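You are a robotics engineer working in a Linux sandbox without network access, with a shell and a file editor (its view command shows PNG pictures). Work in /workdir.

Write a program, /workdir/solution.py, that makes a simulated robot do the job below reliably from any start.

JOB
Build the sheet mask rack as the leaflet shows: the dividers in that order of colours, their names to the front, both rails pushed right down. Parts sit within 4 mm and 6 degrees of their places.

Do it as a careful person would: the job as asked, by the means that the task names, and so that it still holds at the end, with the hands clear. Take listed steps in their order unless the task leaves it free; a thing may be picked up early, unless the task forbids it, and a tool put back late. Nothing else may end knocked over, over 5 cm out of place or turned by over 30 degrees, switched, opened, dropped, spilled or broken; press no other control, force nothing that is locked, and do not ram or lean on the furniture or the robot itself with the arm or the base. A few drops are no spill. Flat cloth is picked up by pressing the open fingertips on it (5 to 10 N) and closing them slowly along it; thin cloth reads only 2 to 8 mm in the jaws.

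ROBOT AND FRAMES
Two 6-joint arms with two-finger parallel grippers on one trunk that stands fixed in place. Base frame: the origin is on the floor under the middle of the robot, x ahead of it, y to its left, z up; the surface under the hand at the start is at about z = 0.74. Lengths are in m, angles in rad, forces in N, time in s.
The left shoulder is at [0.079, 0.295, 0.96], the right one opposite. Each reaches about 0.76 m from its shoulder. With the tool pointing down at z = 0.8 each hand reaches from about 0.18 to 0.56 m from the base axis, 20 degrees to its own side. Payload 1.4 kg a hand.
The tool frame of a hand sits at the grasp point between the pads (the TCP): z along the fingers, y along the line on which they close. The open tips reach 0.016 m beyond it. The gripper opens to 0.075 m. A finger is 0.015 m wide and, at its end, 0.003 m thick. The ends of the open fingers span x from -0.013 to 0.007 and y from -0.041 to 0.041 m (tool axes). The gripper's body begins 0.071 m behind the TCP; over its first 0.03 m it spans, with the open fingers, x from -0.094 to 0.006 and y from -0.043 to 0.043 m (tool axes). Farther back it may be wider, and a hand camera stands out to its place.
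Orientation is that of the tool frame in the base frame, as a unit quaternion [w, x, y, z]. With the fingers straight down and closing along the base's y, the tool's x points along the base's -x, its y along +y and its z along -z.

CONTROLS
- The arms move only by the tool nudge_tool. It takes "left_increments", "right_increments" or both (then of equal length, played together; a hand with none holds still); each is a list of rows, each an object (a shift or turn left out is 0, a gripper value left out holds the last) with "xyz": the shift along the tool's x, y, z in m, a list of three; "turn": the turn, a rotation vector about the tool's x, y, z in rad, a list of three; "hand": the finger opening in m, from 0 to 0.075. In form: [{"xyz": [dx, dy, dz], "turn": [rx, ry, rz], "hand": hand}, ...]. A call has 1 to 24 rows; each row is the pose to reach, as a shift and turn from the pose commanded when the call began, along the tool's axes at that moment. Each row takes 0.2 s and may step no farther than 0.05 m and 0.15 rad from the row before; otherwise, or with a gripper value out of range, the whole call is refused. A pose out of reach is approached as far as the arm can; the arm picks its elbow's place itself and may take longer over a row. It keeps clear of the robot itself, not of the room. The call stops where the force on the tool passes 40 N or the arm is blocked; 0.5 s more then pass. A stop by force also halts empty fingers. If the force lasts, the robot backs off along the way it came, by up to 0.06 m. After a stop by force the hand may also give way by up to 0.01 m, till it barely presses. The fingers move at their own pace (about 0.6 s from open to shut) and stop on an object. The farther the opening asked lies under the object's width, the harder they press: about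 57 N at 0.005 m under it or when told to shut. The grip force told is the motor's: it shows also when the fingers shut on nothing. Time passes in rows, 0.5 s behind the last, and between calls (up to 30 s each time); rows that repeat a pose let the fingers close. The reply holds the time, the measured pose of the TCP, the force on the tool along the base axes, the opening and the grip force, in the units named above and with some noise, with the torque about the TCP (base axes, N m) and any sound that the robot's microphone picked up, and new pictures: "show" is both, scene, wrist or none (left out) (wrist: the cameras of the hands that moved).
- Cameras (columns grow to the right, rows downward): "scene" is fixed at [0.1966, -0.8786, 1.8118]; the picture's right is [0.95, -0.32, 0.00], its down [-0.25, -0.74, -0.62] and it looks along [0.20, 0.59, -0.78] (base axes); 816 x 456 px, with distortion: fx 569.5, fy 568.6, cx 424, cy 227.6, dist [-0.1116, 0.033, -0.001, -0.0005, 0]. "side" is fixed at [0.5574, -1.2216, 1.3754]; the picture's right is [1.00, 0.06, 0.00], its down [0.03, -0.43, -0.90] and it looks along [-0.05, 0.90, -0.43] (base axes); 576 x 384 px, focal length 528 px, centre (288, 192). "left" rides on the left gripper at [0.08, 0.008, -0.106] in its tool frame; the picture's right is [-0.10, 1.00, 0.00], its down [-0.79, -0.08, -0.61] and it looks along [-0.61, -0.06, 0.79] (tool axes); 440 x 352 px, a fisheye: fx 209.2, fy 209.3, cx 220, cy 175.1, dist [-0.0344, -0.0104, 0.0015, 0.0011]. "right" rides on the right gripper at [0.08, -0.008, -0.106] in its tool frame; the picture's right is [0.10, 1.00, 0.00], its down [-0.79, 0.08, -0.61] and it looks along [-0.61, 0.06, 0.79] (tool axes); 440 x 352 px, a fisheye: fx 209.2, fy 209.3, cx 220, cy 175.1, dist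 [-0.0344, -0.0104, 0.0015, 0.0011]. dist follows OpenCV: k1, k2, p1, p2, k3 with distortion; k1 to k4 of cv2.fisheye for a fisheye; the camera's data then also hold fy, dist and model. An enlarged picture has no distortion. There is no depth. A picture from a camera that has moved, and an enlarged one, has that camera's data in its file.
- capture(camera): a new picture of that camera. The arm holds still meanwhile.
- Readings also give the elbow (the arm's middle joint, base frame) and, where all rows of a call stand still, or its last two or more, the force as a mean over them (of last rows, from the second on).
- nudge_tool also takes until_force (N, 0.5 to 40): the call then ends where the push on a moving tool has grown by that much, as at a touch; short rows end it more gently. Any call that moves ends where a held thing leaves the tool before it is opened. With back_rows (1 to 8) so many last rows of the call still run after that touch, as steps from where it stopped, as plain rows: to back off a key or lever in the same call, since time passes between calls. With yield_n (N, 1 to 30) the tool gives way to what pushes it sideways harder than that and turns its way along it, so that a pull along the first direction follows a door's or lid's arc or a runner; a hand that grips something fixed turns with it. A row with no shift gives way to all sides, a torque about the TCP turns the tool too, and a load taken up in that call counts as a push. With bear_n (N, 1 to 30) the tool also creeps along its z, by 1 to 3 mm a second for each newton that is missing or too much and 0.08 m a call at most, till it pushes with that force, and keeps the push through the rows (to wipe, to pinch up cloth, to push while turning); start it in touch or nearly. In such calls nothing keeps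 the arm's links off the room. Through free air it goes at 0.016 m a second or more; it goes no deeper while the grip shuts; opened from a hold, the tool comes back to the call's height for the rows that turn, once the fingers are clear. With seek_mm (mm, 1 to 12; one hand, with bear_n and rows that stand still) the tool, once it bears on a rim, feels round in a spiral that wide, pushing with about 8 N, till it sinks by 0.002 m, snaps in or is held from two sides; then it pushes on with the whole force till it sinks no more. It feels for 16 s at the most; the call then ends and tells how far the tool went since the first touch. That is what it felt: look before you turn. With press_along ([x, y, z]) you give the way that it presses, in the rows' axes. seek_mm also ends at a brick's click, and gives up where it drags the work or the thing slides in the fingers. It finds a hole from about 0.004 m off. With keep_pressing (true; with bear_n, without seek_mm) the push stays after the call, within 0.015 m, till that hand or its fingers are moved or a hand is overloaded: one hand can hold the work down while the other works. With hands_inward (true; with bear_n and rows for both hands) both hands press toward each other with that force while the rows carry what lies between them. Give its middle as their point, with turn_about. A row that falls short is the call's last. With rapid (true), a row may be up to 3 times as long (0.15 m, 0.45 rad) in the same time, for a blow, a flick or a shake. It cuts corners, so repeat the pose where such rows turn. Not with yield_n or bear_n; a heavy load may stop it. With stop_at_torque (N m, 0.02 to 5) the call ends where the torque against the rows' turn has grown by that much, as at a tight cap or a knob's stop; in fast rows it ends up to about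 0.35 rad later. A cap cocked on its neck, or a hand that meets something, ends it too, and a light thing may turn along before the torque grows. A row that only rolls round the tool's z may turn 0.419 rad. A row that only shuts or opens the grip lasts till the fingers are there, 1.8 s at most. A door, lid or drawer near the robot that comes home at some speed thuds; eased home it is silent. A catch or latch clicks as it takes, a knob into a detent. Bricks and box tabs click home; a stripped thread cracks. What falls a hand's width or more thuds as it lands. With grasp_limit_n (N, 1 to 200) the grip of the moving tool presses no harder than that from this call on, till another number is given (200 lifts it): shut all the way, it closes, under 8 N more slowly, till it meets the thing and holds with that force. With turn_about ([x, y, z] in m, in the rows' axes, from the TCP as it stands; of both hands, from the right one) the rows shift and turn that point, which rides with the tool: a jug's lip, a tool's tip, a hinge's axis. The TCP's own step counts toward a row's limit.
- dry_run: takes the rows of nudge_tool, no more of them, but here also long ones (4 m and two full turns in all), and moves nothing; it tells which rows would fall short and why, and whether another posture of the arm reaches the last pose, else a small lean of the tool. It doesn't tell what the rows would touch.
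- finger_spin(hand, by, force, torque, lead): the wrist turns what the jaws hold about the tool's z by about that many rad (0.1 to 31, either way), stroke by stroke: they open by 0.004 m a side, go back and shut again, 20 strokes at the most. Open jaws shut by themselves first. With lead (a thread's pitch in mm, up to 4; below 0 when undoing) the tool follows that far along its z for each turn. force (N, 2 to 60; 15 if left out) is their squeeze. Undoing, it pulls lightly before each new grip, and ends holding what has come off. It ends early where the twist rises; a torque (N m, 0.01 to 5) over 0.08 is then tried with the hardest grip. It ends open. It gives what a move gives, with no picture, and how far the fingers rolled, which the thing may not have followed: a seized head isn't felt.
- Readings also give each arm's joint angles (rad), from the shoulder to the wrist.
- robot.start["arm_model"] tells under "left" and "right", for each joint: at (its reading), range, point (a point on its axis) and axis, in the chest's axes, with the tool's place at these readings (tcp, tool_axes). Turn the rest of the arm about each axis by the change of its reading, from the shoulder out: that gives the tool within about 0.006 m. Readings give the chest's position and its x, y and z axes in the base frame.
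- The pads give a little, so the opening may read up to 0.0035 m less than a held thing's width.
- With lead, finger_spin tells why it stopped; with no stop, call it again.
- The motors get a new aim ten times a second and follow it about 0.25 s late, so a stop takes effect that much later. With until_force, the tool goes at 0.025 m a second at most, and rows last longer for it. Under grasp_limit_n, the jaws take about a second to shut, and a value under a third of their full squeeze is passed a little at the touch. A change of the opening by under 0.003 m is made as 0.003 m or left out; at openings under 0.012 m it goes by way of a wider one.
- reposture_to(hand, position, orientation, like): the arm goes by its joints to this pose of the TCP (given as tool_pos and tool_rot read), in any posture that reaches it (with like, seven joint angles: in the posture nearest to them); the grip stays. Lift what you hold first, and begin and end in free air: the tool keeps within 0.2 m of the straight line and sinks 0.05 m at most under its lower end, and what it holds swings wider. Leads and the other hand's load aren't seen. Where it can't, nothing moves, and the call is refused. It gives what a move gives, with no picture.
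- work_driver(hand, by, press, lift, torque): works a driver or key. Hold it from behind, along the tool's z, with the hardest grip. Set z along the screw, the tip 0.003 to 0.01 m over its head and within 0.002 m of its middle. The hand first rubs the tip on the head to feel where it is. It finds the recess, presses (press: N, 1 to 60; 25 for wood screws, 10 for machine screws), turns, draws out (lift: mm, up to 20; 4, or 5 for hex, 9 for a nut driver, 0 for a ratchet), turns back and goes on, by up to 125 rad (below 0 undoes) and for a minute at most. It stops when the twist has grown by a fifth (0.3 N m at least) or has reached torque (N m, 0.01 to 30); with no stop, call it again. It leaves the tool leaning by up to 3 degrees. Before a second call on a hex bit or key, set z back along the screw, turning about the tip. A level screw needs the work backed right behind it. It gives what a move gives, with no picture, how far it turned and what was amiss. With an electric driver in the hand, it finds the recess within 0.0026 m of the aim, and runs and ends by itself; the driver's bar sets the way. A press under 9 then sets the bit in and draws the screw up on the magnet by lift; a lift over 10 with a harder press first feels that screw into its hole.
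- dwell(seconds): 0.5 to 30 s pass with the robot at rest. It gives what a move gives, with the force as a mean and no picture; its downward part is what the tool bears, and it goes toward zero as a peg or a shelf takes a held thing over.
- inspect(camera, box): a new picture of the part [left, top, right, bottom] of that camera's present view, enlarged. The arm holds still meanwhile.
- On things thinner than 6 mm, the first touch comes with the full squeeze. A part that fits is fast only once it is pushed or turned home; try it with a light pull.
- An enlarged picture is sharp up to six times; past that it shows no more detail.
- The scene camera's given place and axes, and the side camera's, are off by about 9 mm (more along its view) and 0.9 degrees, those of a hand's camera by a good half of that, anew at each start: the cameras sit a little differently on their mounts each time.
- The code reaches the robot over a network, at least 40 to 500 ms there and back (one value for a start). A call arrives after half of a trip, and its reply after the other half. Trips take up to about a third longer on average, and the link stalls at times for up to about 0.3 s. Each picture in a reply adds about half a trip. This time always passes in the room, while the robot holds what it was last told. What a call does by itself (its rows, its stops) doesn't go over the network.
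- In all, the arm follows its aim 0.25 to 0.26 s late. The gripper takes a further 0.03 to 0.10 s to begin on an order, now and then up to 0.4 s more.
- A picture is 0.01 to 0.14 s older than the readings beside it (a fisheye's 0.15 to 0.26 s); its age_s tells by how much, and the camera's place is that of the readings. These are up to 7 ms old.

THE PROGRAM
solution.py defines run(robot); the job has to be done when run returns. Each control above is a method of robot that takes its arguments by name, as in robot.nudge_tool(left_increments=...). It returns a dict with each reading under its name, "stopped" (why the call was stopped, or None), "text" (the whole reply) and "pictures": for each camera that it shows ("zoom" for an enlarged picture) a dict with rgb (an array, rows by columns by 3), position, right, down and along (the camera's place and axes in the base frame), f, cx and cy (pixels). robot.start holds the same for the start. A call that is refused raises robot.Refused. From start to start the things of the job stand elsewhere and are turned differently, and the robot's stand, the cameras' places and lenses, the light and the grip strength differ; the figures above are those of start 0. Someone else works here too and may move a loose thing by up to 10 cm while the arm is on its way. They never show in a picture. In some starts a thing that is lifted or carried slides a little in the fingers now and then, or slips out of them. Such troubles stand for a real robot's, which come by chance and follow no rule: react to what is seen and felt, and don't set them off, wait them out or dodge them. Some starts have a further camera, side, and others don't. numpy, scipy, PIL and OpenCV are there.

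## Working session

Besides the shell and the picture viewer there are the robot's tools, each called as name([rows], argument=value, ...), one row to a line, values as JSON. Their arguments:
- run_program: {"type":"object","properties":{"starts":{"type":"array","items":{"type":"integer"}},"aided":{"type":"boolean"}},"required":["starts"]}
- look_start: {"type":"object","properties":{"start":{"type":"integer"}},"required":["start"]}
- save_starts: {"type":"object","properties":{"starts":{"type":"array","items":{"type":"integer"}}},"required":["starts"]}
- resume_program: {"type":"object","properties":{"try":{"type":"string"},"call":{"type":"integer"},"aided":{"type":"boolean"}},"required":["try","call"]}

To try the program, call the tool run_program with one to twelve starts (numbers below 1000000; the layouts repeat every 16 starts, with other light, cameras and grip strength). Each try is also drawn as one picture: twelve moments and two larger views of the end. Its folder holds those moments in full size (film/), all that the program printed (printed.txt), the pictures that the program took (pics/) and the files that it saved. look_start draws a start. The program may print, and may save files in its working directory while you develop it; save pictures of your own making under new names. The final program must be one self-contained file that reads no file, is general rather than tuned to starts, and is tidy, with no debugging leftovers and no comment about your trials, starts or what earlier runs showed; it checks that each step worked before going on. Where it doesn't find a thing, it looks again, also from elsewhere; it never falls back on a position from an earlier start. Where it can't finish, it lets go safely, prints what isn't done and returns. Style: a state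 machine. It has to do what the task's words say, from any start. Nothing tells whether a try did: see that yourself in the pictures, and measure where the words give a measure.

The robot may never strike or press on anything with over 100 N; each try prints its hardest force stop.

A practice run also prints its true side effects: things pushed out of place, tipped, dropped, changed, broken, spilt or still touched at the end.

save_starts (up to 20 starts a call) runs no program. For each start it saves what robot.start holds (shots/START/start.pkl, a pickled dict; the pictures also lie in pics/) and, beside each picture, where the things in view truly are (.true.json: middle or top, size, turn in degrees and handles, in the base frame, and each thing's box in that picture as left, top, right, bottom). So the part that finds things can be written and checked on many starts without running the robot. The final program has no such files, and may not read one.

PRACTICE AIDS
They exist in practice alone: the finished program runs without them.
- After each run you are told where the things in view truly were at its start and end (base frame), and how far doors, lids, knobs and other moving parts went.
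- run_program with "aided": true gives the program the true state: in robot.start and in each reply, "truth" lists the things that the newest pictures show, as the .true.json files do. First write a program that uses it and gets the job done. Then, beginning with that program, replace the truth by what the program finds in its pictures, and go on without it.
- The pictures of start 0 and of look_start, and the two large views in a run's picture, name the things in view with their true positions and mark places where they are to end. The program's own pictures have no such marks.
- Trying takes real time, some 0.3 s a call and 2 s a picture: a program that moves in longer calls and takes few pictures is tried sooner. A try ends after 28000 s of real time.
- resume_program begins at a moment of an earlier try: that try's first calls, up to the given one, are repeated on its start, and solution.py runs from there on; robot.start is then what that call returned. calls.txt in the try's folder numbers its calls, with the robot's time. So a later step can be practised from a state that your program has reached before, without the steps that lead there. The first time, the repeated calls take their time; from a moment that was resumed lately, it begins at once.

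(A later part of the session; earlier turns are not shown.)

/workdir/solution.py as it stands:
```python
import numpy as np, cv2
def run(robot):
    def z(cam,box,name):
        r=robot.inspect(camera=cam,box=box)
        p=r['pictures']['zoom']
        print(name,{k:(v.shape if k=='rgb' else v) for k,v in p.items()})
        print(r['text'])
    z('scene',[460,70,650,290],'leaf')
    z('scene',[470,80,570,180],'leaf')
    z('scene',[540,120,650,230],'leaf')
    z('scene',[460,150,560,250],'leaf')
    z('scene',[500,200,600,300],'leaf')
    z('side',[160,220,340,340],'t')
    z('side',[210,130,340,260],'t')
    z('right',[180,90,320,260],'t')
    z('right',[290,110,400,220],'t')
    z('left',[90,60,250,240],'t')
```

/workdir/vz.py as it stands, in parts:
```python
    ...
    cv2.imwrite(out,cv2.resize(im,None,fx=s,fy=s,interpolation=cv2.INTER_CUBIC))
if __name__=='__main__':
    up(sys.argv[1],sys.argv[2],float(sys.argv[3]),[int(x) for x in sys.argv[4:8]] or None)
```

View /workdir/v/a.png

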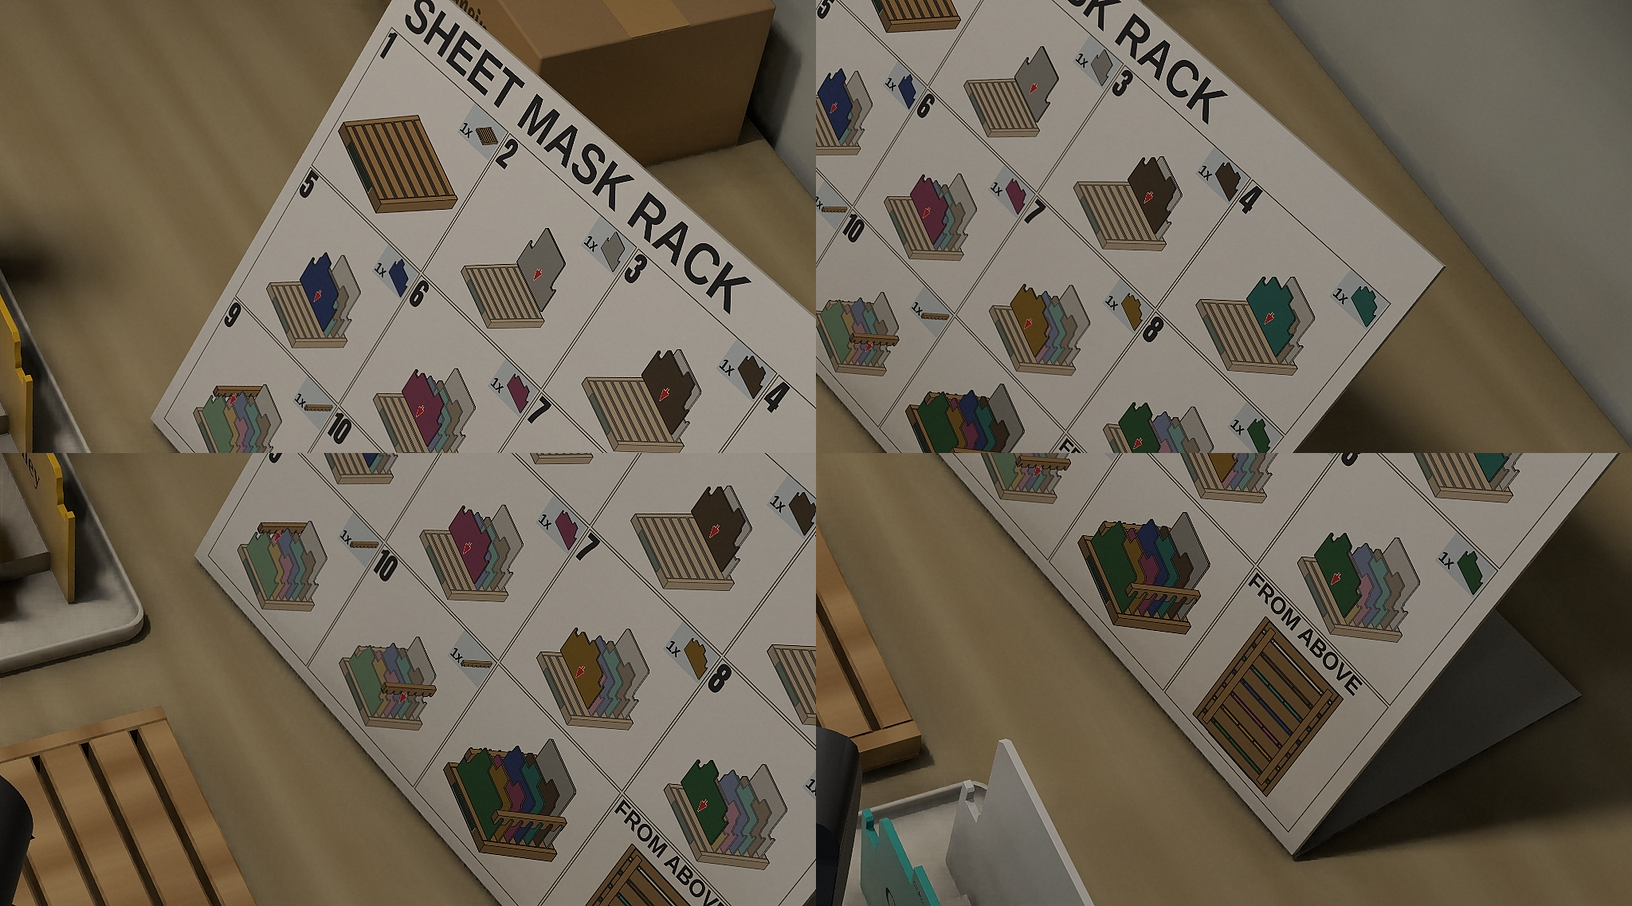

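View /workdir/v/b.png

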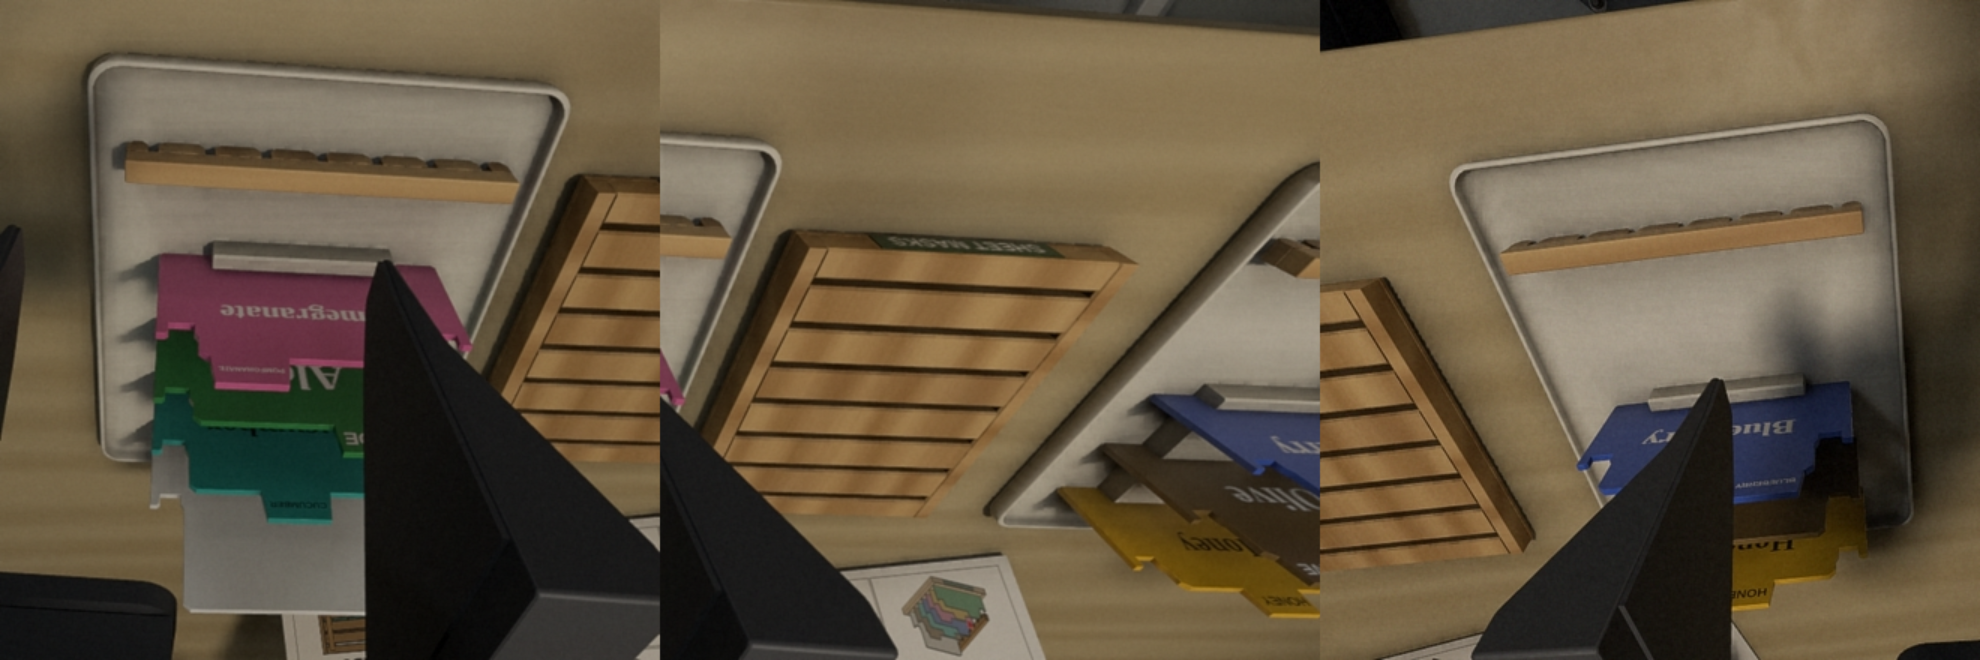

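View /workdir/runs/002_start0/film.png

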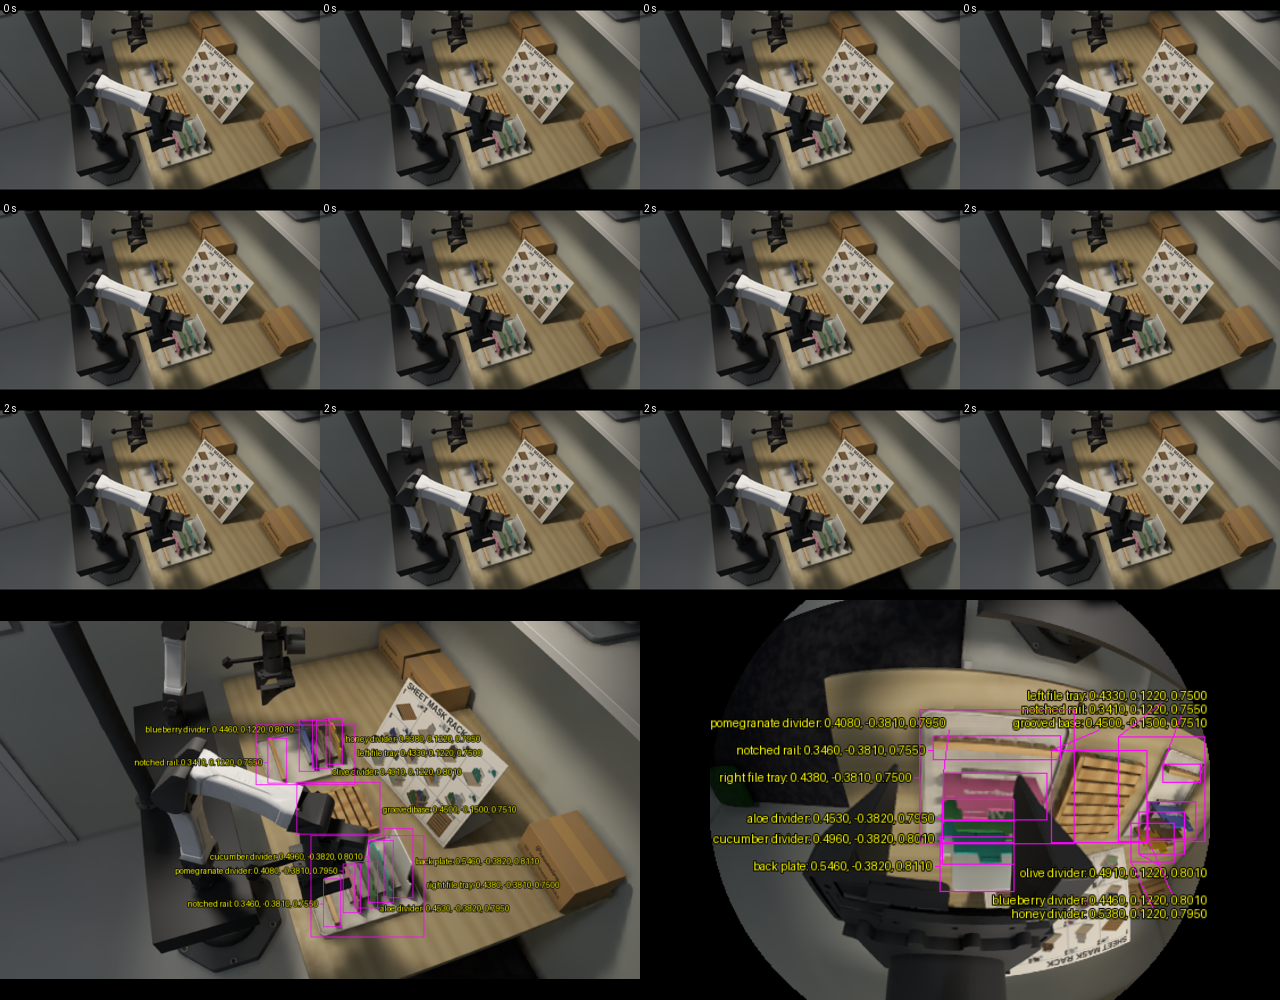

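```bash
cd /workdir
cat > kin.py <<'E'
import numpy as np, pickle, json
from scipy.spatial.transform import Rotation as Rot
from scipy.optimize import least_squares
np.set_printoptions(precision=4,suppress=True,linewidth=160)
def rodr(v):
    a=np.linalg.norm(v)
    if a<1e-12: return np.eye(3)
    k=v/a;K=np.array([[0,-k[2],k[1]],[k[2],0,-k[0]],[-k[1],k[0],0]])
    return np.eye(3)+np.sin(a)*K+(1-np.cos(a))*K@K
class Arm:
    def __init__(s,st,side):
        m=st['arm_model'][side]; s.idx=[0,1,3,4,5,6]
        C=np.array(st['chest axes']).T; c=np.array(st['chest position'])
        s.q0=np.array(m['at'])[s.idx]; s.rng=np.array(m['range'])[s.idx]
        s.P=np.array(m['point'])[s.idx]@C.T+c; s.A=np.array(m['axis'])[s.idx]@C.T
        s.A/=np.linalg.norm(s.A,axis=1)[:,None]
        s.p0=C@np.array(m['tcp'])+c; s.R0=C@np.array(m['tool_axes']).T
    def fk(s,q,full=False):
        R=np.eye(3);t=np.zeros(3);P=[];A=[]
        for i in range(6):
            P.append(R@s.P[i]+t);A.append(R@s.A[i])
            Ri=rodr(s.A[i]*(q[i]-s.q0[i])); t=R@(s.P[i]-Ri@s.P[i])+t; R=R@Ri
        p=R@s.p0+t; Rt=R@s.R0
        return (p,Rt,np.array(P),np.array(A)) if full else (p,Rt)
    def ik(s,p,R,q=None,n=60):
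        q=(s.q0 if q is None else q).copy()
        for _ in range(n):
            pc,Rc,P,A=s.fk(q,True)
            e=np.r_[p-pc,0.2*Rot.from_matrix(R@Rc.T).as_rotvec()]
            if np.linalg.norm(e)<1e-5: break
            J=np.vstack([np.cross(A,pc-P).T,0.2*A.T])
            d=np.linalg.solve(J.T@J+2e-4*np.eye(6),J.T@e); d*=min(1,0.4/np.abs(d).max())
            q=np.clip(q+d,s.rng[:,0],s.rng[:,1])
        return q,np.linalg.norm(e)
def truth(s):
    T={}
    for c in ('scene','side','left','right'):
        for t in json.load(open(f'shots/{s}/pics/000_{c}.true.json'))['things']:
            n=t['name']
            if n=='notched rail': n='rail L' if t['centre'][1]>-0.15 else 'rail R'
            T[n]=t
    return T
def start(s): return pickle.load(open(f'shots/{s}/start.pkl','rb'))
E
python3 -c "
from kin import *
for s in range(16):
    st=start(s); T=truth(s)
    print(s,st['chest position'],st['left_tool_pos'],st['right_tool_pos'],st['arm_model']['left']['point'][0],st['arm_model']['right']['point'][0], T.get('rack leaflet',{}).get('centre'), T.get('rack leaflet',{}).get('yaw'), st['pictures']['scene']['position'],round(st['pictures']['scene']['f']),st['pictures']['side']['position'],st['pictures']['left']['f'],st['pictures']['right']['f'])
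a=Arm(start(0),'left')
for q in ([0,0,1.57,0,1.57,0],[0,1.57,0.035,0,1.57,0],[0,0,1.57,1.5,1.57,0]):
  p,R,P,A=a.fk(np.array(q),True);print(P,A,p,R)
"
```

```text
0 [-0.0001, 0.0001, 0.96] [0.3361, 0.2081, 0.9639] [0.2725, -0.4499, 0.9634] [0.06, 0.3, -0.0409] [0.06, -0.3, -0.0409] None None [ 0.1966 -0.8786  1.8118] 570 [ 0.5574 -1.2216  1.3754] 209.2 209.2
1 [0.0001, 0.0001, 0.96] [0.2516, 0.4728, 1.0117] [0.2707, -0.4524, 0.988] [0.06, 0.3, -0.0409] [0.06, -0.3, -0.0409] None None [ 0.7451 -0.8351  1.4529] 514 [ 0.1758 -0.0314  1.894 ] 209.2 209.2
2 [-0.0002, 0.0, 0.9599] [0.3171, 0.1041, 0.9641] [0.2601, -0.4589, 0.9982] [0.06, 0.3, -0.0409] [0.06, -0.3, -0.0409] None None [ 0.7184 -0.8235  1.4065] 483 [-0.4658 -1.9926  1.3887] 209.2 209.2
3 [-0.0, 0.0003, 0.96] [0.2988, 0.2604, 1.0145] [0.2958, -0.4071, 0.9635] [0.06, 0.3, -0.0409] [0.06, -0.3, -0.0409] None None [ 0.6251 -0.5826  1.5926] 420 [ 0.105  -1.2212  1.1114] 209.2 209.2
4 [0.0, 0.0001, 0.9601] [0.2439, 0.4807, 0.9634] [0.2747, -0.4395, 0.962] [0.06, 0.3, -0.0409] [0.06, -0.3, -0.0409] None None [ 0.5664 -1.1064  1.6846] 570 [-0.1804 -0.7072  1.2268] 209.2 209.2
5 [-0.0001, 0.0002, 0.9598] [0.3152, 0.2386, 1.0062] [0.2895, -0.4153, 0.9963] [0.06, 0.3, -0.0409] [0.06, -0.3, -0.0409] None None [ 0.5353 -0.7857  1.49  ] 420 [-0.0428 -0.8873  1.0702] 209.2 209.2
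6 [0.0001, -0.0, 0.96] [0.2802, 0.1819, 1.0123] [0.2805, -0.4317, 0.9604] [0.06, 0.3, -0.0409] [0.06, -0.3, -0.0409] None None [ 0.417  -0.7433  1.4804] 422 [0.0103 0.5485 1.2332] 209.2 209.2
7 [-0.0, -0.0, 0.96] [0.2955, 0.1547, 1.0277] [0.2635, -0.4548, 1.0169] [0.06, 0.3, -0.0409] [0.06, -0.3, -0.0409] None None [ 0.5023 -0.7471  1.582 ] 411 [ 0.0432 -0.881   1.2033] 209.2 209.2
8 [0.0, 0.0001, 0.96] [0.3357, 0.209, 0.9639] [0.2893, -0.4135, 0.9622] [0.06, 0.3, -0.0409] [0.06, -0.3, -0.0409] None None [ 0.7495 -0.6558  1.489 ] 464 [ 0.1149 -1.1986  1.1199] 209.2 209.2
9 [0.0, -0.0002, 0.96] [0.2877, 0.1686, 1.0116] [0.2803, -0.434, 1.0033] [0.06, 0.3, -0.0409] [0.06, -0.3, -0.0409] None None [-0.0492  0.5311  1.8057] 570 [ 0.368  -0.9418  1.1798] 209.2 209.2
10 [0.0001, -0.0001, 0.9601] [0.2892, 0.1677, 1.0031] [0.2819, -0.4283, 0.9608] [0.06, 0.3, -0.0409] [0.06, -0.3, -0.0409] None None [0.1797 0.3839 1.6009] 451 [-0.1334 -1.5255  1.5835] 209.2 209.2
11 [-0.0, 0.0, 0.96] [0.3402, 0.1998, 0.964] [0.2809, -0.4345, 0.9639] [0.06, 0.3, -0.0409] [0.06, -0.3, -0.0409] None None [ 0.5549 -0.7429  1.5042] 433 [-0.174  -1.1618  1.1253] 209.2 209.2
12 [-0.0001, 0.0, 0.96] [0.256, 0.4683, 0.994] [0.2667, -0.4578, 0.9643] [0.06, 0.3, -0.0409] [0.06, -0.3, -0.0409] None None [ 0.0765 -1.1467  2.2062] 570 [-0.7385 -1.8333  1.5046] 209.2 209.2
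13 [-0.0, -0.0002, 0.96] [0.3466, 0.1903, 0.9637] [0.2865, -0.4222, 0.9872] [0.06, 0.3, -0.0409] [0.06, -0.3, -0.0409] [0.629, -0.163, 0.873] -97.0 [0.6645 0.4542 1.4855] 508 [-0.5326 -0.8676  1.3383] 209.2 209.2
14 [-0.0, 0.0, 0.9601] [0.3016, 0.1431, 0.9952] [0.2775, -0.4435, 0.984] [0.06, 0.3, -0.0409] [0.06, -0.3, -0.0409] None None [-0.0594 -0.6567  1.3284] 555 [ 0.7683 -0.8691  1.2197] 209.2 209.2
15 [0.0001, -0.0002, 0.9602] [0.3106, 0.1246, 0.9638] [0.2711, -0.449, 0.9636] [0.06, 0.3, -0.0409] [0.06, -0.3, -0.0409] None None [0.1386 0.3345 1.5442] 508 [-0.5987 -1.8961  1.3227] 209.2 209.2
[[0.06   0.3001 0.9191]
 [0.08   0.3    0.96  ]
 [0.08   0.3001 1.224 ]
 [0.3249 0.2999 1.2842]
 [0.3988 0.2999 1.3237]
 [0.4342 0.2999 1.2843]] [[ 0.      0.     -1.    ]
 [ 0.0004  1.      0.    ]
 [ 0.0004  1.     -0.    ]
 [ 0.0004  1.     -0.    ]
 [-0.0009  0.      1.    ]
 [-1.      0.0012 -0.0008]] [0.5652 0.2998 1.2404] [[ 0.0008  0.0013  1.    ]
 [ 0.0001  1.     -0.0012]
 [-1.      0.0001  0.0008]]
[[0.06   0.3001 0.9191]
 [0.08   0.3    0.96  ]
 [0.3439 0.3    0.9602]
 [0.5909 0.2998 1.0118]
 [0.6661 0.2998 1.0488]
 [0.7001 0.2998 1.0081]] [[ 0.      0.     -1.    ]
 [ 0.0004  1.      0.    ]
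 [ 0.0004  1.     -0.    ]
 [ 0.0004  1.     -0.    ]
 [ 0.0341 -0.      0.9994]
 [-0.9994  0.0012  0.0342]] [0.8294 0.2997 0.9596] [[-0.0342  0.0013  0.9994]
 [ 0.0001  1.     -0.0012]
 [-0.9994  0.     -0.0342]]
[[0.06   0.3001 0.9191]
 [0.08   0.3    0.96  ]
 [0.08   0.3001 1.224 ]
 [0.3249 0.2999 1.2842]
 [0.3696 0.2999 1.2132]
 [0.3328 0.2999 1.1751]] [[ 0.      0.     -1.    ]
 [ 0.0004  1.      0.    ]
 [ 0.0004  1.     -0.    ]
 [ 0.0004  1.     -0.    ]
 [ 0.9974 -0.0004  0.0716]
 [-0.0716  0.0009  0.9974]] [0.2982 0.2999 1.0414] [[-0.9974  0.0005  0.0716]
 [ 0.0005  1.     -0.0009]
 [-0.0716 -0.0009 -0.9975]]
```

```bash
cd /workdir; cat > reach.py <<'E'
from kin import *
def frame(yaw):
    a=np.radians(yaw+90); n=np.array([np.cos(a),np.sin(a),0]); l=np.array([-n[1],n[0],0]); return n,l
def tool(n,l,sx,lean):
    up=np.array([0,0,1.]); x=sx*l; z=-up
    c,s=np.cos(lean),np.sin(lean)
    x,z=c*x+s*z, c*z-s*x      # positive lean: camera goes down
    return np.c_[x,np.cross(z,x),z]
def best(a,p,R):
    r=None
    az=np.arctan2(p[1]-a.P[0][1],p[0]-a.P[0][0])*a.A[0][2]
    for q7 in (-1.4,1.4):
        q,e=a.ik(p,R,np.array([az,0.7,1.0,1.0,1.57,q7]))
        if r is None or e<r[1]: r=(q,e)
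    return r
if __name__=='__main__':
  for s in range(16):
    st=start(s);T=truth(s);L=Arm(st,'left');Rr=Arm(st,'right')
    b=T['grooved base'];n,l=frame(b['yaw'])
    print('start',s,b['centre'],b['yaw'])
    def rep(tag,a,c,n,l,z,off=0):
        out=[]
        for sx in (1,-1):
            ok=[]
            for lean in range(-60,61,10):
                q,e=best(a,np.r_[c[:2],z]+l*off,tool(n,l,sx,np.radians(lean)))
                m=min((q-a.rng[:,0])[[0,1,3,4,5]].min(),(a.rng[:,1]-q).min())
                ok.append('.' if e>1e-3 or m<0.03 else str(min(9,int((q[2]-0.2)*10))) if q[2]>.2 else '-')
            out.append(''.join(ok[:6])+'|'+ok[6]+'|'+''.join(ok[7:]))
        print('   %-16s'%tag,'  '.join(out))
    c=np.array(b['centre'])
    rep('R back groove',Rr,c+n*0.087,n,l,0.90)
    rep('L olive groove',L,c+n*0.058,n,l,0.88,0.04)
    for nm,a in (('back plate',Rr),('honey divider',L)):
        t=T[nm];n,l=frame(t['yaw']);rep(nm,a,np.array(t['centre']),n,l,t['foot_top_z'][1]+0.02)
E
time python3 reach.py
```

```text
start 0 [0.45, -0.15, 0.751] -90.0
   R back groove    998876|5|......  ......|.|.46788
   L olive groove   ......|.|....58  ......|.|......
   back plate       ......|.|455665  566666|5|......
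   honey divider    ......|.|257899  999987|5|......
start 1 [0.42, -0.173, 0.751] -102.0
   R back groove    999999|9|8.....  ......|6|899999
   L olive groove   ......|.|.....4  ......|.|......
   back plate       ......|.|367999  999998|6|......
   honey divider    ......|.|589999  ......|.|......
start 2 [0.473, -0.174, 0.751] -91.0
   R back groove    666553|.|......  ......|.|..3456
   L olive groove   ......|.|.....4  ......|.|......
   back plate       ......|.|...145  6654..|.|......
   honey divider    ......|.|..3578  887753|.|......
start 3 [0.425, -0.104, 0.751] -92.0
   R back groove    999998|6|......  ......|.|468999
   L olive groove   ......|.|..1699  ......|.|......
   back plate       ....44|5|44....  .....4|4|44....
   honey divider    ....45|6|777776  567777|7|765...
start 4 [0.464, -0.17, 0.751] -96.0
   R back groove    999876|4|......  ......|.|.46789
   L olive groove   ......|.|.....0  ......|.|......
   back plate       ......|.|....13  4432..|.|......
   honey divider    ......|.|.24677  777764|.|......
start 5 [0.436, -0.168, 0.751] -89.0
   R back groove    999988|7|5.....  ......|.|567899
   L olive groove   ......|.|....69  ......|.|......
   back plate       .....6|7|899999  999999|9|87....
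   honey divider    ..8999|9|999999  999999|9|9999..
start 6 [0.499, -0.116, 0.751] -89.0
   R back groove    32....|.|......  ......|.|.....0
   L olive groove   ......|.|.....5  ......|.|......
   back plate       ......|.|......  ......|.|......
   honey divider    ......|.|......  ......|.|......
start 7 [0.493, -0.158, 0.751] -91.0
   R back groove    4432..|.|......  ......|.|....13
   L olive groove   ......|.|.....0  ......|.|......
   back plate       ......|.|..0579  99875.|.|......
   honey divider    ......|.|......  ......|.|......
start 8 [0.504, -0.107, 0.751] -90.0
   R back groove    32....|.|......  ......|.|.....0
   L olive groove   ......|.|.....4  ......|.|......
   back plate       ......|.|......  ......|.|......
   honey divider    ......|.|.46789  998876|4|......
start 9 [0.464, -0.137, 0.751] -87.0
   R back groove    666543|.|......  ......|.|..2456
   L olive groove   ......|.|....69  ......|.|......
   back plate       ......|.|......  ......|.|......
   honey divider    ......|.|..2567  877653|.|......
start 10 [0.431, -0.175, 0.751] -93.0
   R back groove    999999|8|6.....  ......|5|689999
   L olive groove   ......|.|....48  ......|.|......
   back plate       ......|.|..344.  .45543|.|......
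   honey divider    .....4|6|899999  999999|9|86....
start 11 [0.435, -0.164, 0.751] -92.0
   R back groove    999998|7|6.....  ......|.|578999
   L olive groove   ......|.|....58  ......|.|......
   back plate       ......|.|467888  999887|6|......
   honey divider    ......|5|799999  999999|9|7.....
start 12 [0.483, -0.173, 0.751] -82.0
   R back groove    ......|.|......  ......|.|......
   L olive groove   ......|.|....27  ......|.|......
   back plate       ......|.|.....2  332...|.|......
   honey divider    ......|.|..4689  998865|.|......
start 13 [0.344, -0.16, 0.751] -86.0
   R back groove    999999|9|99....  ...899|9|999999
   L olive groove   ......|.|.38999  ......|.|......
   back plate       ..9999|9|999999  999999|9|9999..
   honey divider    ..8999|9|999999  999999|9|999...
start 14 [0.488, -0.116, 0.751] -97.0
   R back groove    98764.|.|......  ......|.|...468
   L olive groove   ......|.|......  .0....|.|......
   back plate       ......|.|.....2  3332..|.|......
   honey divider    ......|.|.....1  121...|.|......
start 15 [0.477, -0.165, 0.751] -98.0
   R back groove    998765|.|......  ......|.|..4689
   L olive groove   ......|.|......  ......|.|......
   back plate       ......|.|......  ......|.|......
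   honey divider    ......|.|..3578  887653|.|......
real	0m39.874s
user	0m39.993s
sys	0m0.052s
```

```bash
cd /workdir; mkdir -p exp; cat > exp/lib0.py <<'E'
import numpy as np, cv2, pickle, time, os
from scipy.spatial.transform import Rotation as Rot
np.set_printoptions(precision=4,suppress=True,linewidth=200)
UP=np.array([0,0,1.])
def q2R(q): return Rot.from_quat([q[1],q[2],q[3],q[0]]).as_matrix()
def rv(R): return Rot.from_matrix(R).as_rotvec()
def ex(v): return Rot.from_rotvec(v).as_matrix()
def toolR(yaw,lean):
    x=np.array([np.cos(yaw),np.sin(yaw),0]); z=-UP
    c,s=np.cos(lean),np.sin(lean); x,z=c*x+s*z,c*z-s*x
    return np.c_[x,np.cross(z,x),z]
class H:
    def __init__(s,robot,side,log):
        s.r=robot;s.side=side;s.last=robot.start;s.log=log
        s.cp,s.cR=s.pose()
    def pose(s): return np.array(s.last[s.side+'_tool_pos']),q2R(s.last[s.side+'_tool_rot'])
    def rows(s,rows,tag='',**kw):
        r=s.r.nudge_tool(**{s.side+'_increments':rows},**kw); s.last=r
        e=rows[-1]; s.cp=s.cp+s.cR@np.array(e.get('xyz',[0,0,0])); s.cR=s.cR@ex(e.get('turn',[0,0,0]))
        p,R=s.pose()
        print(tag,s.side,'t',r['t'],'p',p,'err mm',np.round((p-s.cp)*1e3,1),'deg',np.round(np.degrees(rv(R@s.cR.T)),1),'F',r[s.side+'_force'],'q',r[s.side+'_joint angles'],'w',r[s.side+'_grip_width'],r['stopped'])
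        s.log.append(dict(tag=tag,side=s.side,cp=s.cp.copy(),cR=s.cR.copy(),r={k:v for k,v in r.items() if k!='pictures'},pics=r.get('pictures')))
        return r
    def go(s,p,R=None,hand=None,step=0.03,tag='',hold=0,**kw):
        R=s.cR if R is None else R
        d=s.cR.T@(np.array(p)-s.cp); w=rv(s.cR.T@R)
        n=max(1,int(np.ceil(max(np.linalg.norm(d)/step,np.linalg.norm(w)/0.13))))
        rows=[{'xyz':list(d*(i+1)/n),'turn':list(w*(i+1)/n)} for i in range(n)]
        rows+=[dict(rows[-1]) for _ in range(hold)]
        if hand is not None: rows[0]['hand']=hand
        return s.rows(rows,tag,**kw)
    def pic(s,box=None,tag='',cam=None):
        cam=cam or s.side
        r=s.r.capture(camera=cam) if box is None else s.r.inspect(camera=cam,box=[int(b) for b in box])
        s.log.append(dict(tag=tag,side=s.side,cam=cam,box=box,r={k:v for k,v in r.items() if k!='pictures'},pics=r.get('pictures')))
        return list(r['pictures'].values())[0]
def save(log): pickle.dump(log,open('log.pkl','wb'))
E
cat > exp/e1.py <<'E'
def run(robot):
    log=[];R=H(robot,'right',log);L=H(robot,'left',log)
    print(os.getcwd(),os.listdir('.'),os.path.exists('/workdir'))
    d=np.radians
    r=R.go([0.40,-0.20,0.96],toolR(d(90),d(-40)),tag='over base');print(r['text']);print([k for k in r])
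    R.go([0.45,-0.14,0.85],toolR(d(90),d(-30)),tag='over base')
    R.pic(tag='base');R.pic([100,40,340,250],'base')
    R.go([0.45,-0.14,0.95])
    R.go([0.40,-0.15,0.93],toolR(d(180),d(-20)))
    R.go([0.42,-0.15,0.81],toolR(d(180),d(-20)),tag='front')
    R.pic(tag='base2');R.pic([100,20,340,250],'base2');R.pic([190,60,260,130],'base2');R.pic([120,40,190,110],'base2');R.pic([260,40,330,110],'base2')
    R.go([0.40,-0.15,0.95],toolR(d(180),d(-20)))
    R.go([0.40,-0.20,0.93],toolR(d(90),d(-30)),tag='sysid')
    p0=R.cp.copy()
    for ax in range(3):
        for k in (2,4,6,8,10,8,6,4,2,0,-2,-4,-6,-4,-2,0):
            p=p0.copy();p[ax]+=k*1e-3;R.go(p,tag=f'ax{ax} {k}')
    r=robot.dwell(seconds=3);print(r['text'])
    # look at the right gripper with the left camera
    R.go([0.33,-0.06,0.97],toolR(d(180),d(0)),hand=0.01)
    L.go([0.33,0.09,0.98],toolR(d(110),d(40)))
    L.pic(tag='grip');L.pic([100,20,340,250],'grip')
    R.go([0.36,-0.06,0.97],toolR(d(90),d(0)))
    L.pic(tag='grip');L.pic([100,20,340,250],'grip')
    L.pic(cam='scene');L.pic(cam='side');L.pic([100,0,330,220],cam='side')
    save(log)
E
cat exp/lib0.py exp/e1.py > solution.py
```

```text
(no output)
```

run_program(starts=[0], aided=true)

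```text
start 0: the program ran to its end; ended at 69 s after 73 calls; force stops 0; side effects: none; picture: runs/003_start0/film.png
truly, at the start (base frame, m): grooved base middle [0.45, -0.15, 0.751], turned -90.0 degrees; back plate middle [0.546, -0.382, 0.811], turned -90.0 degrees; olive divider middle [0.491, 0.122, 0.801], turned -90.0 degrees; cucumber divider middle [0.496, -0.382, 0.801], turned -90.0 degrees; blueberry divider middle [0.446, 0.122, 0.801], turned -90.0 degrees; pomegranate divider middle [0.408, -0.381, 0.795], turned -90.0 degrees; honey divider middle [0.538, 0.122, 0.795], turned -90.0 degrees; aloe divider middle [0.453, -0.382, 0.795], turned -90.0 degrees; notched rail middle [0.341, 0.122, 0.755], turned 0.0 degrees; notched rail middle [0.346, -0.381, 0.755], turned 0.0 degrees; left file tray middle [0.433, 0.122, 0.75], turned -90.0 degrees; right file tray middle [0.438, -0.381, 0.75], turned -90.0 degrees
truly, at the end (base frame, m): grooved base middle [0.45, -0.15, 0.751], turned -90.0 degrees; back plate middle [0.546, -0.382, 0.811], turned -90.0 degrees; olive divider middle [0.491, 0.122, 0.801], turned -90.0 degrees; cucumber divider middle [0.496, -0.382, 0.801], turned -90.0 degrees; blueberry divider middle [0.446, 0.122, 0.801], turned -90.0 degrees; pomegranate divider middle [0.408, -0.381, 0.795], turned -90.0 degrees; honey divider middle [0.538, 0.122, 0.795], turned -90.0 degrees; aloe divider middle [0.453, -0.382, 0.795], turned -90.0 degrees; notched rail middle [0.341, 0.122, 0.755], turned 0.0 degrees; notched rail middle [0.346, -0.381, 0.755], turned 0.0 degrees; left file tray middle [0.433, 0.122, 0.75], turned -90.0 degrees; rack leaflet middle [0.756, -0.131, 0.873], turned -78.0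 degrees; right file tray middle [0.438, -0.381, 0.75], turned -90.0 degrees
 mm [-0.5 26.2 -5. ] deg [  2.    1.4 -21. ] F [-0.3, -0.2, 0.9] q [0.028, 0.129, 0.0, 2.117, 0.689, 1.052, 2.028] w 0.075 None
ax2 -2 right t 51.2 p [ 0.3994 -0.1738  0.923 ] err mm [-0.6 26.2 -5. ] deg [  2.    1.4 -21. ] F [-0.4, 0.7, 0.6] q [0.028, 0.133, 0.0, 2.122, 0.681, 1.052, 2.028] w 0.075 None
ax2 -4 right t 52.0 p [ 0.3991 -0.1735  0.9206] err mm [-0.9 26.5 -5.4] deg [  2.    1.4 -20.9] F [-0.5, -0.8, 0.4] q [0.028, 0.136, 0.0, 2.128, 0.67, 1.052, 2.028] w 0.075 None
ax2 -6 right t 52.9 p [ 0.3988 -0.1735  0.919 ] err mm [-1.2 26.5 -5. ] deg [  2.1   1.3 -21. ] F [-1.2, 0.7, 0.2] q [0.028, 0.138, 0.0, 2.133, 0.663, 1.052, 2.028] w 0.075 None
ax2 -4 right t 53.7 p [ 0.3991 -0.1736  0.9196] err mm [-0.9 26.4 -6.4] deg [  2.1   1.3 -20.9] F [1.4, 0.7, -1.1] q [0.028, 0.138, 0.0, 2.131, 0.665, 1.052, 2.028] w 0.075 None
ax2 -2 right t 54.5 p [ 0.3987 -0.1735  0.9213] err mm [-1.3 26.5 -6.7] deg [  2.    1.4 -21. ] F [0.2, 0.6, -0.4] q [0.028, 0.134, 0.0, 2.126, 0.674, 1.052, 2.028] w 0.075 None
ax2 0 right t 55.3 p [ 0.3993 -0.173   0.9232] err mm [-0.7 27.  -6.8] deg [  2.1   1.3 -20.9] F [0.3, 0.2, 0.4] q [0.03, 0.133, 0.0, 2.121, 0.681, 1.052, 2.028] w 0.075 None
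t: 59.0
left_tool_pos: [0.3363, 0.2082, 0.9639]
left_tool_rot: [0.003, 0.001, 1.0, -0.003]
left_force: [-0.6, -0.6, 0.4]
left_mean force: [0.01, -0.14, -0.03]
left_wrist_torque: [0.02, -0.04, -0.01]
left_grip_width: 0.075
left_finger_force: 0.1
left_joint angles: [0.278, 0.229, 0.0, 1.632, 1.274, 1.566, 0.276]
left_elbow: [0.137, 0.278, 1.217]
right_tool_pos: [0.3994, -0.1732, 0.9233]
right_tool_rot: [-0.167, 0.794, 0.542, 0.218]
right_force: [-0.4, 0.0, -0.2]
right_mean force: [0.09, -0.03, -0.59]
right_wrist_torque: [0.02, -0.01, -0.03]
right_grip_width: 0.075
right_finger_force: 0.0
right_joint angles: [0.03, 0.133, 0.0, 2.121, 0.681, 1.052, 2.028]
right_elbow: [0.1151, -0.298, 1.2219]
chest position: [-0.0001, 0.0001, 0.96]
chest axes: [[1.0, 0.0, 0.0], [0.0, 1.0, 0.0], [0.0, 0.0, 1.0]]
 right t 62.4 p [ 0.3824 -0.0182  0.9697] err mm [52.4 41.8 -0.3] deg [  2.5   1.2 -21.2] F [-2.6, -2.0, -0.6] q [0.614, 0.749, 0.0, 0.841, 1.532, 1.525, 0.986] w 0.0102 None
 left t 65.2 p [0.3299 0.0909 0.979 ] err mm [-0.1  0.9 -1. ] deg [0.3 0.1 0.4] F [1.4, -1.4, 0.4] q [0.524, -0.108, 0.0, 2.018, 0.661, 1.152, -0.567] w 0.075 None
 right t 68.2 p [ 0.4058 -0.0279  0.9693] err mm [45.8 32.1 -0.7] deg [2.4 1.  4.6] F [0.2, 0.1, -0.8] q [0.56, 0.581, 0.0, 1.122, 1.431, 1.524, 2.051] w 0.0102 None
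```

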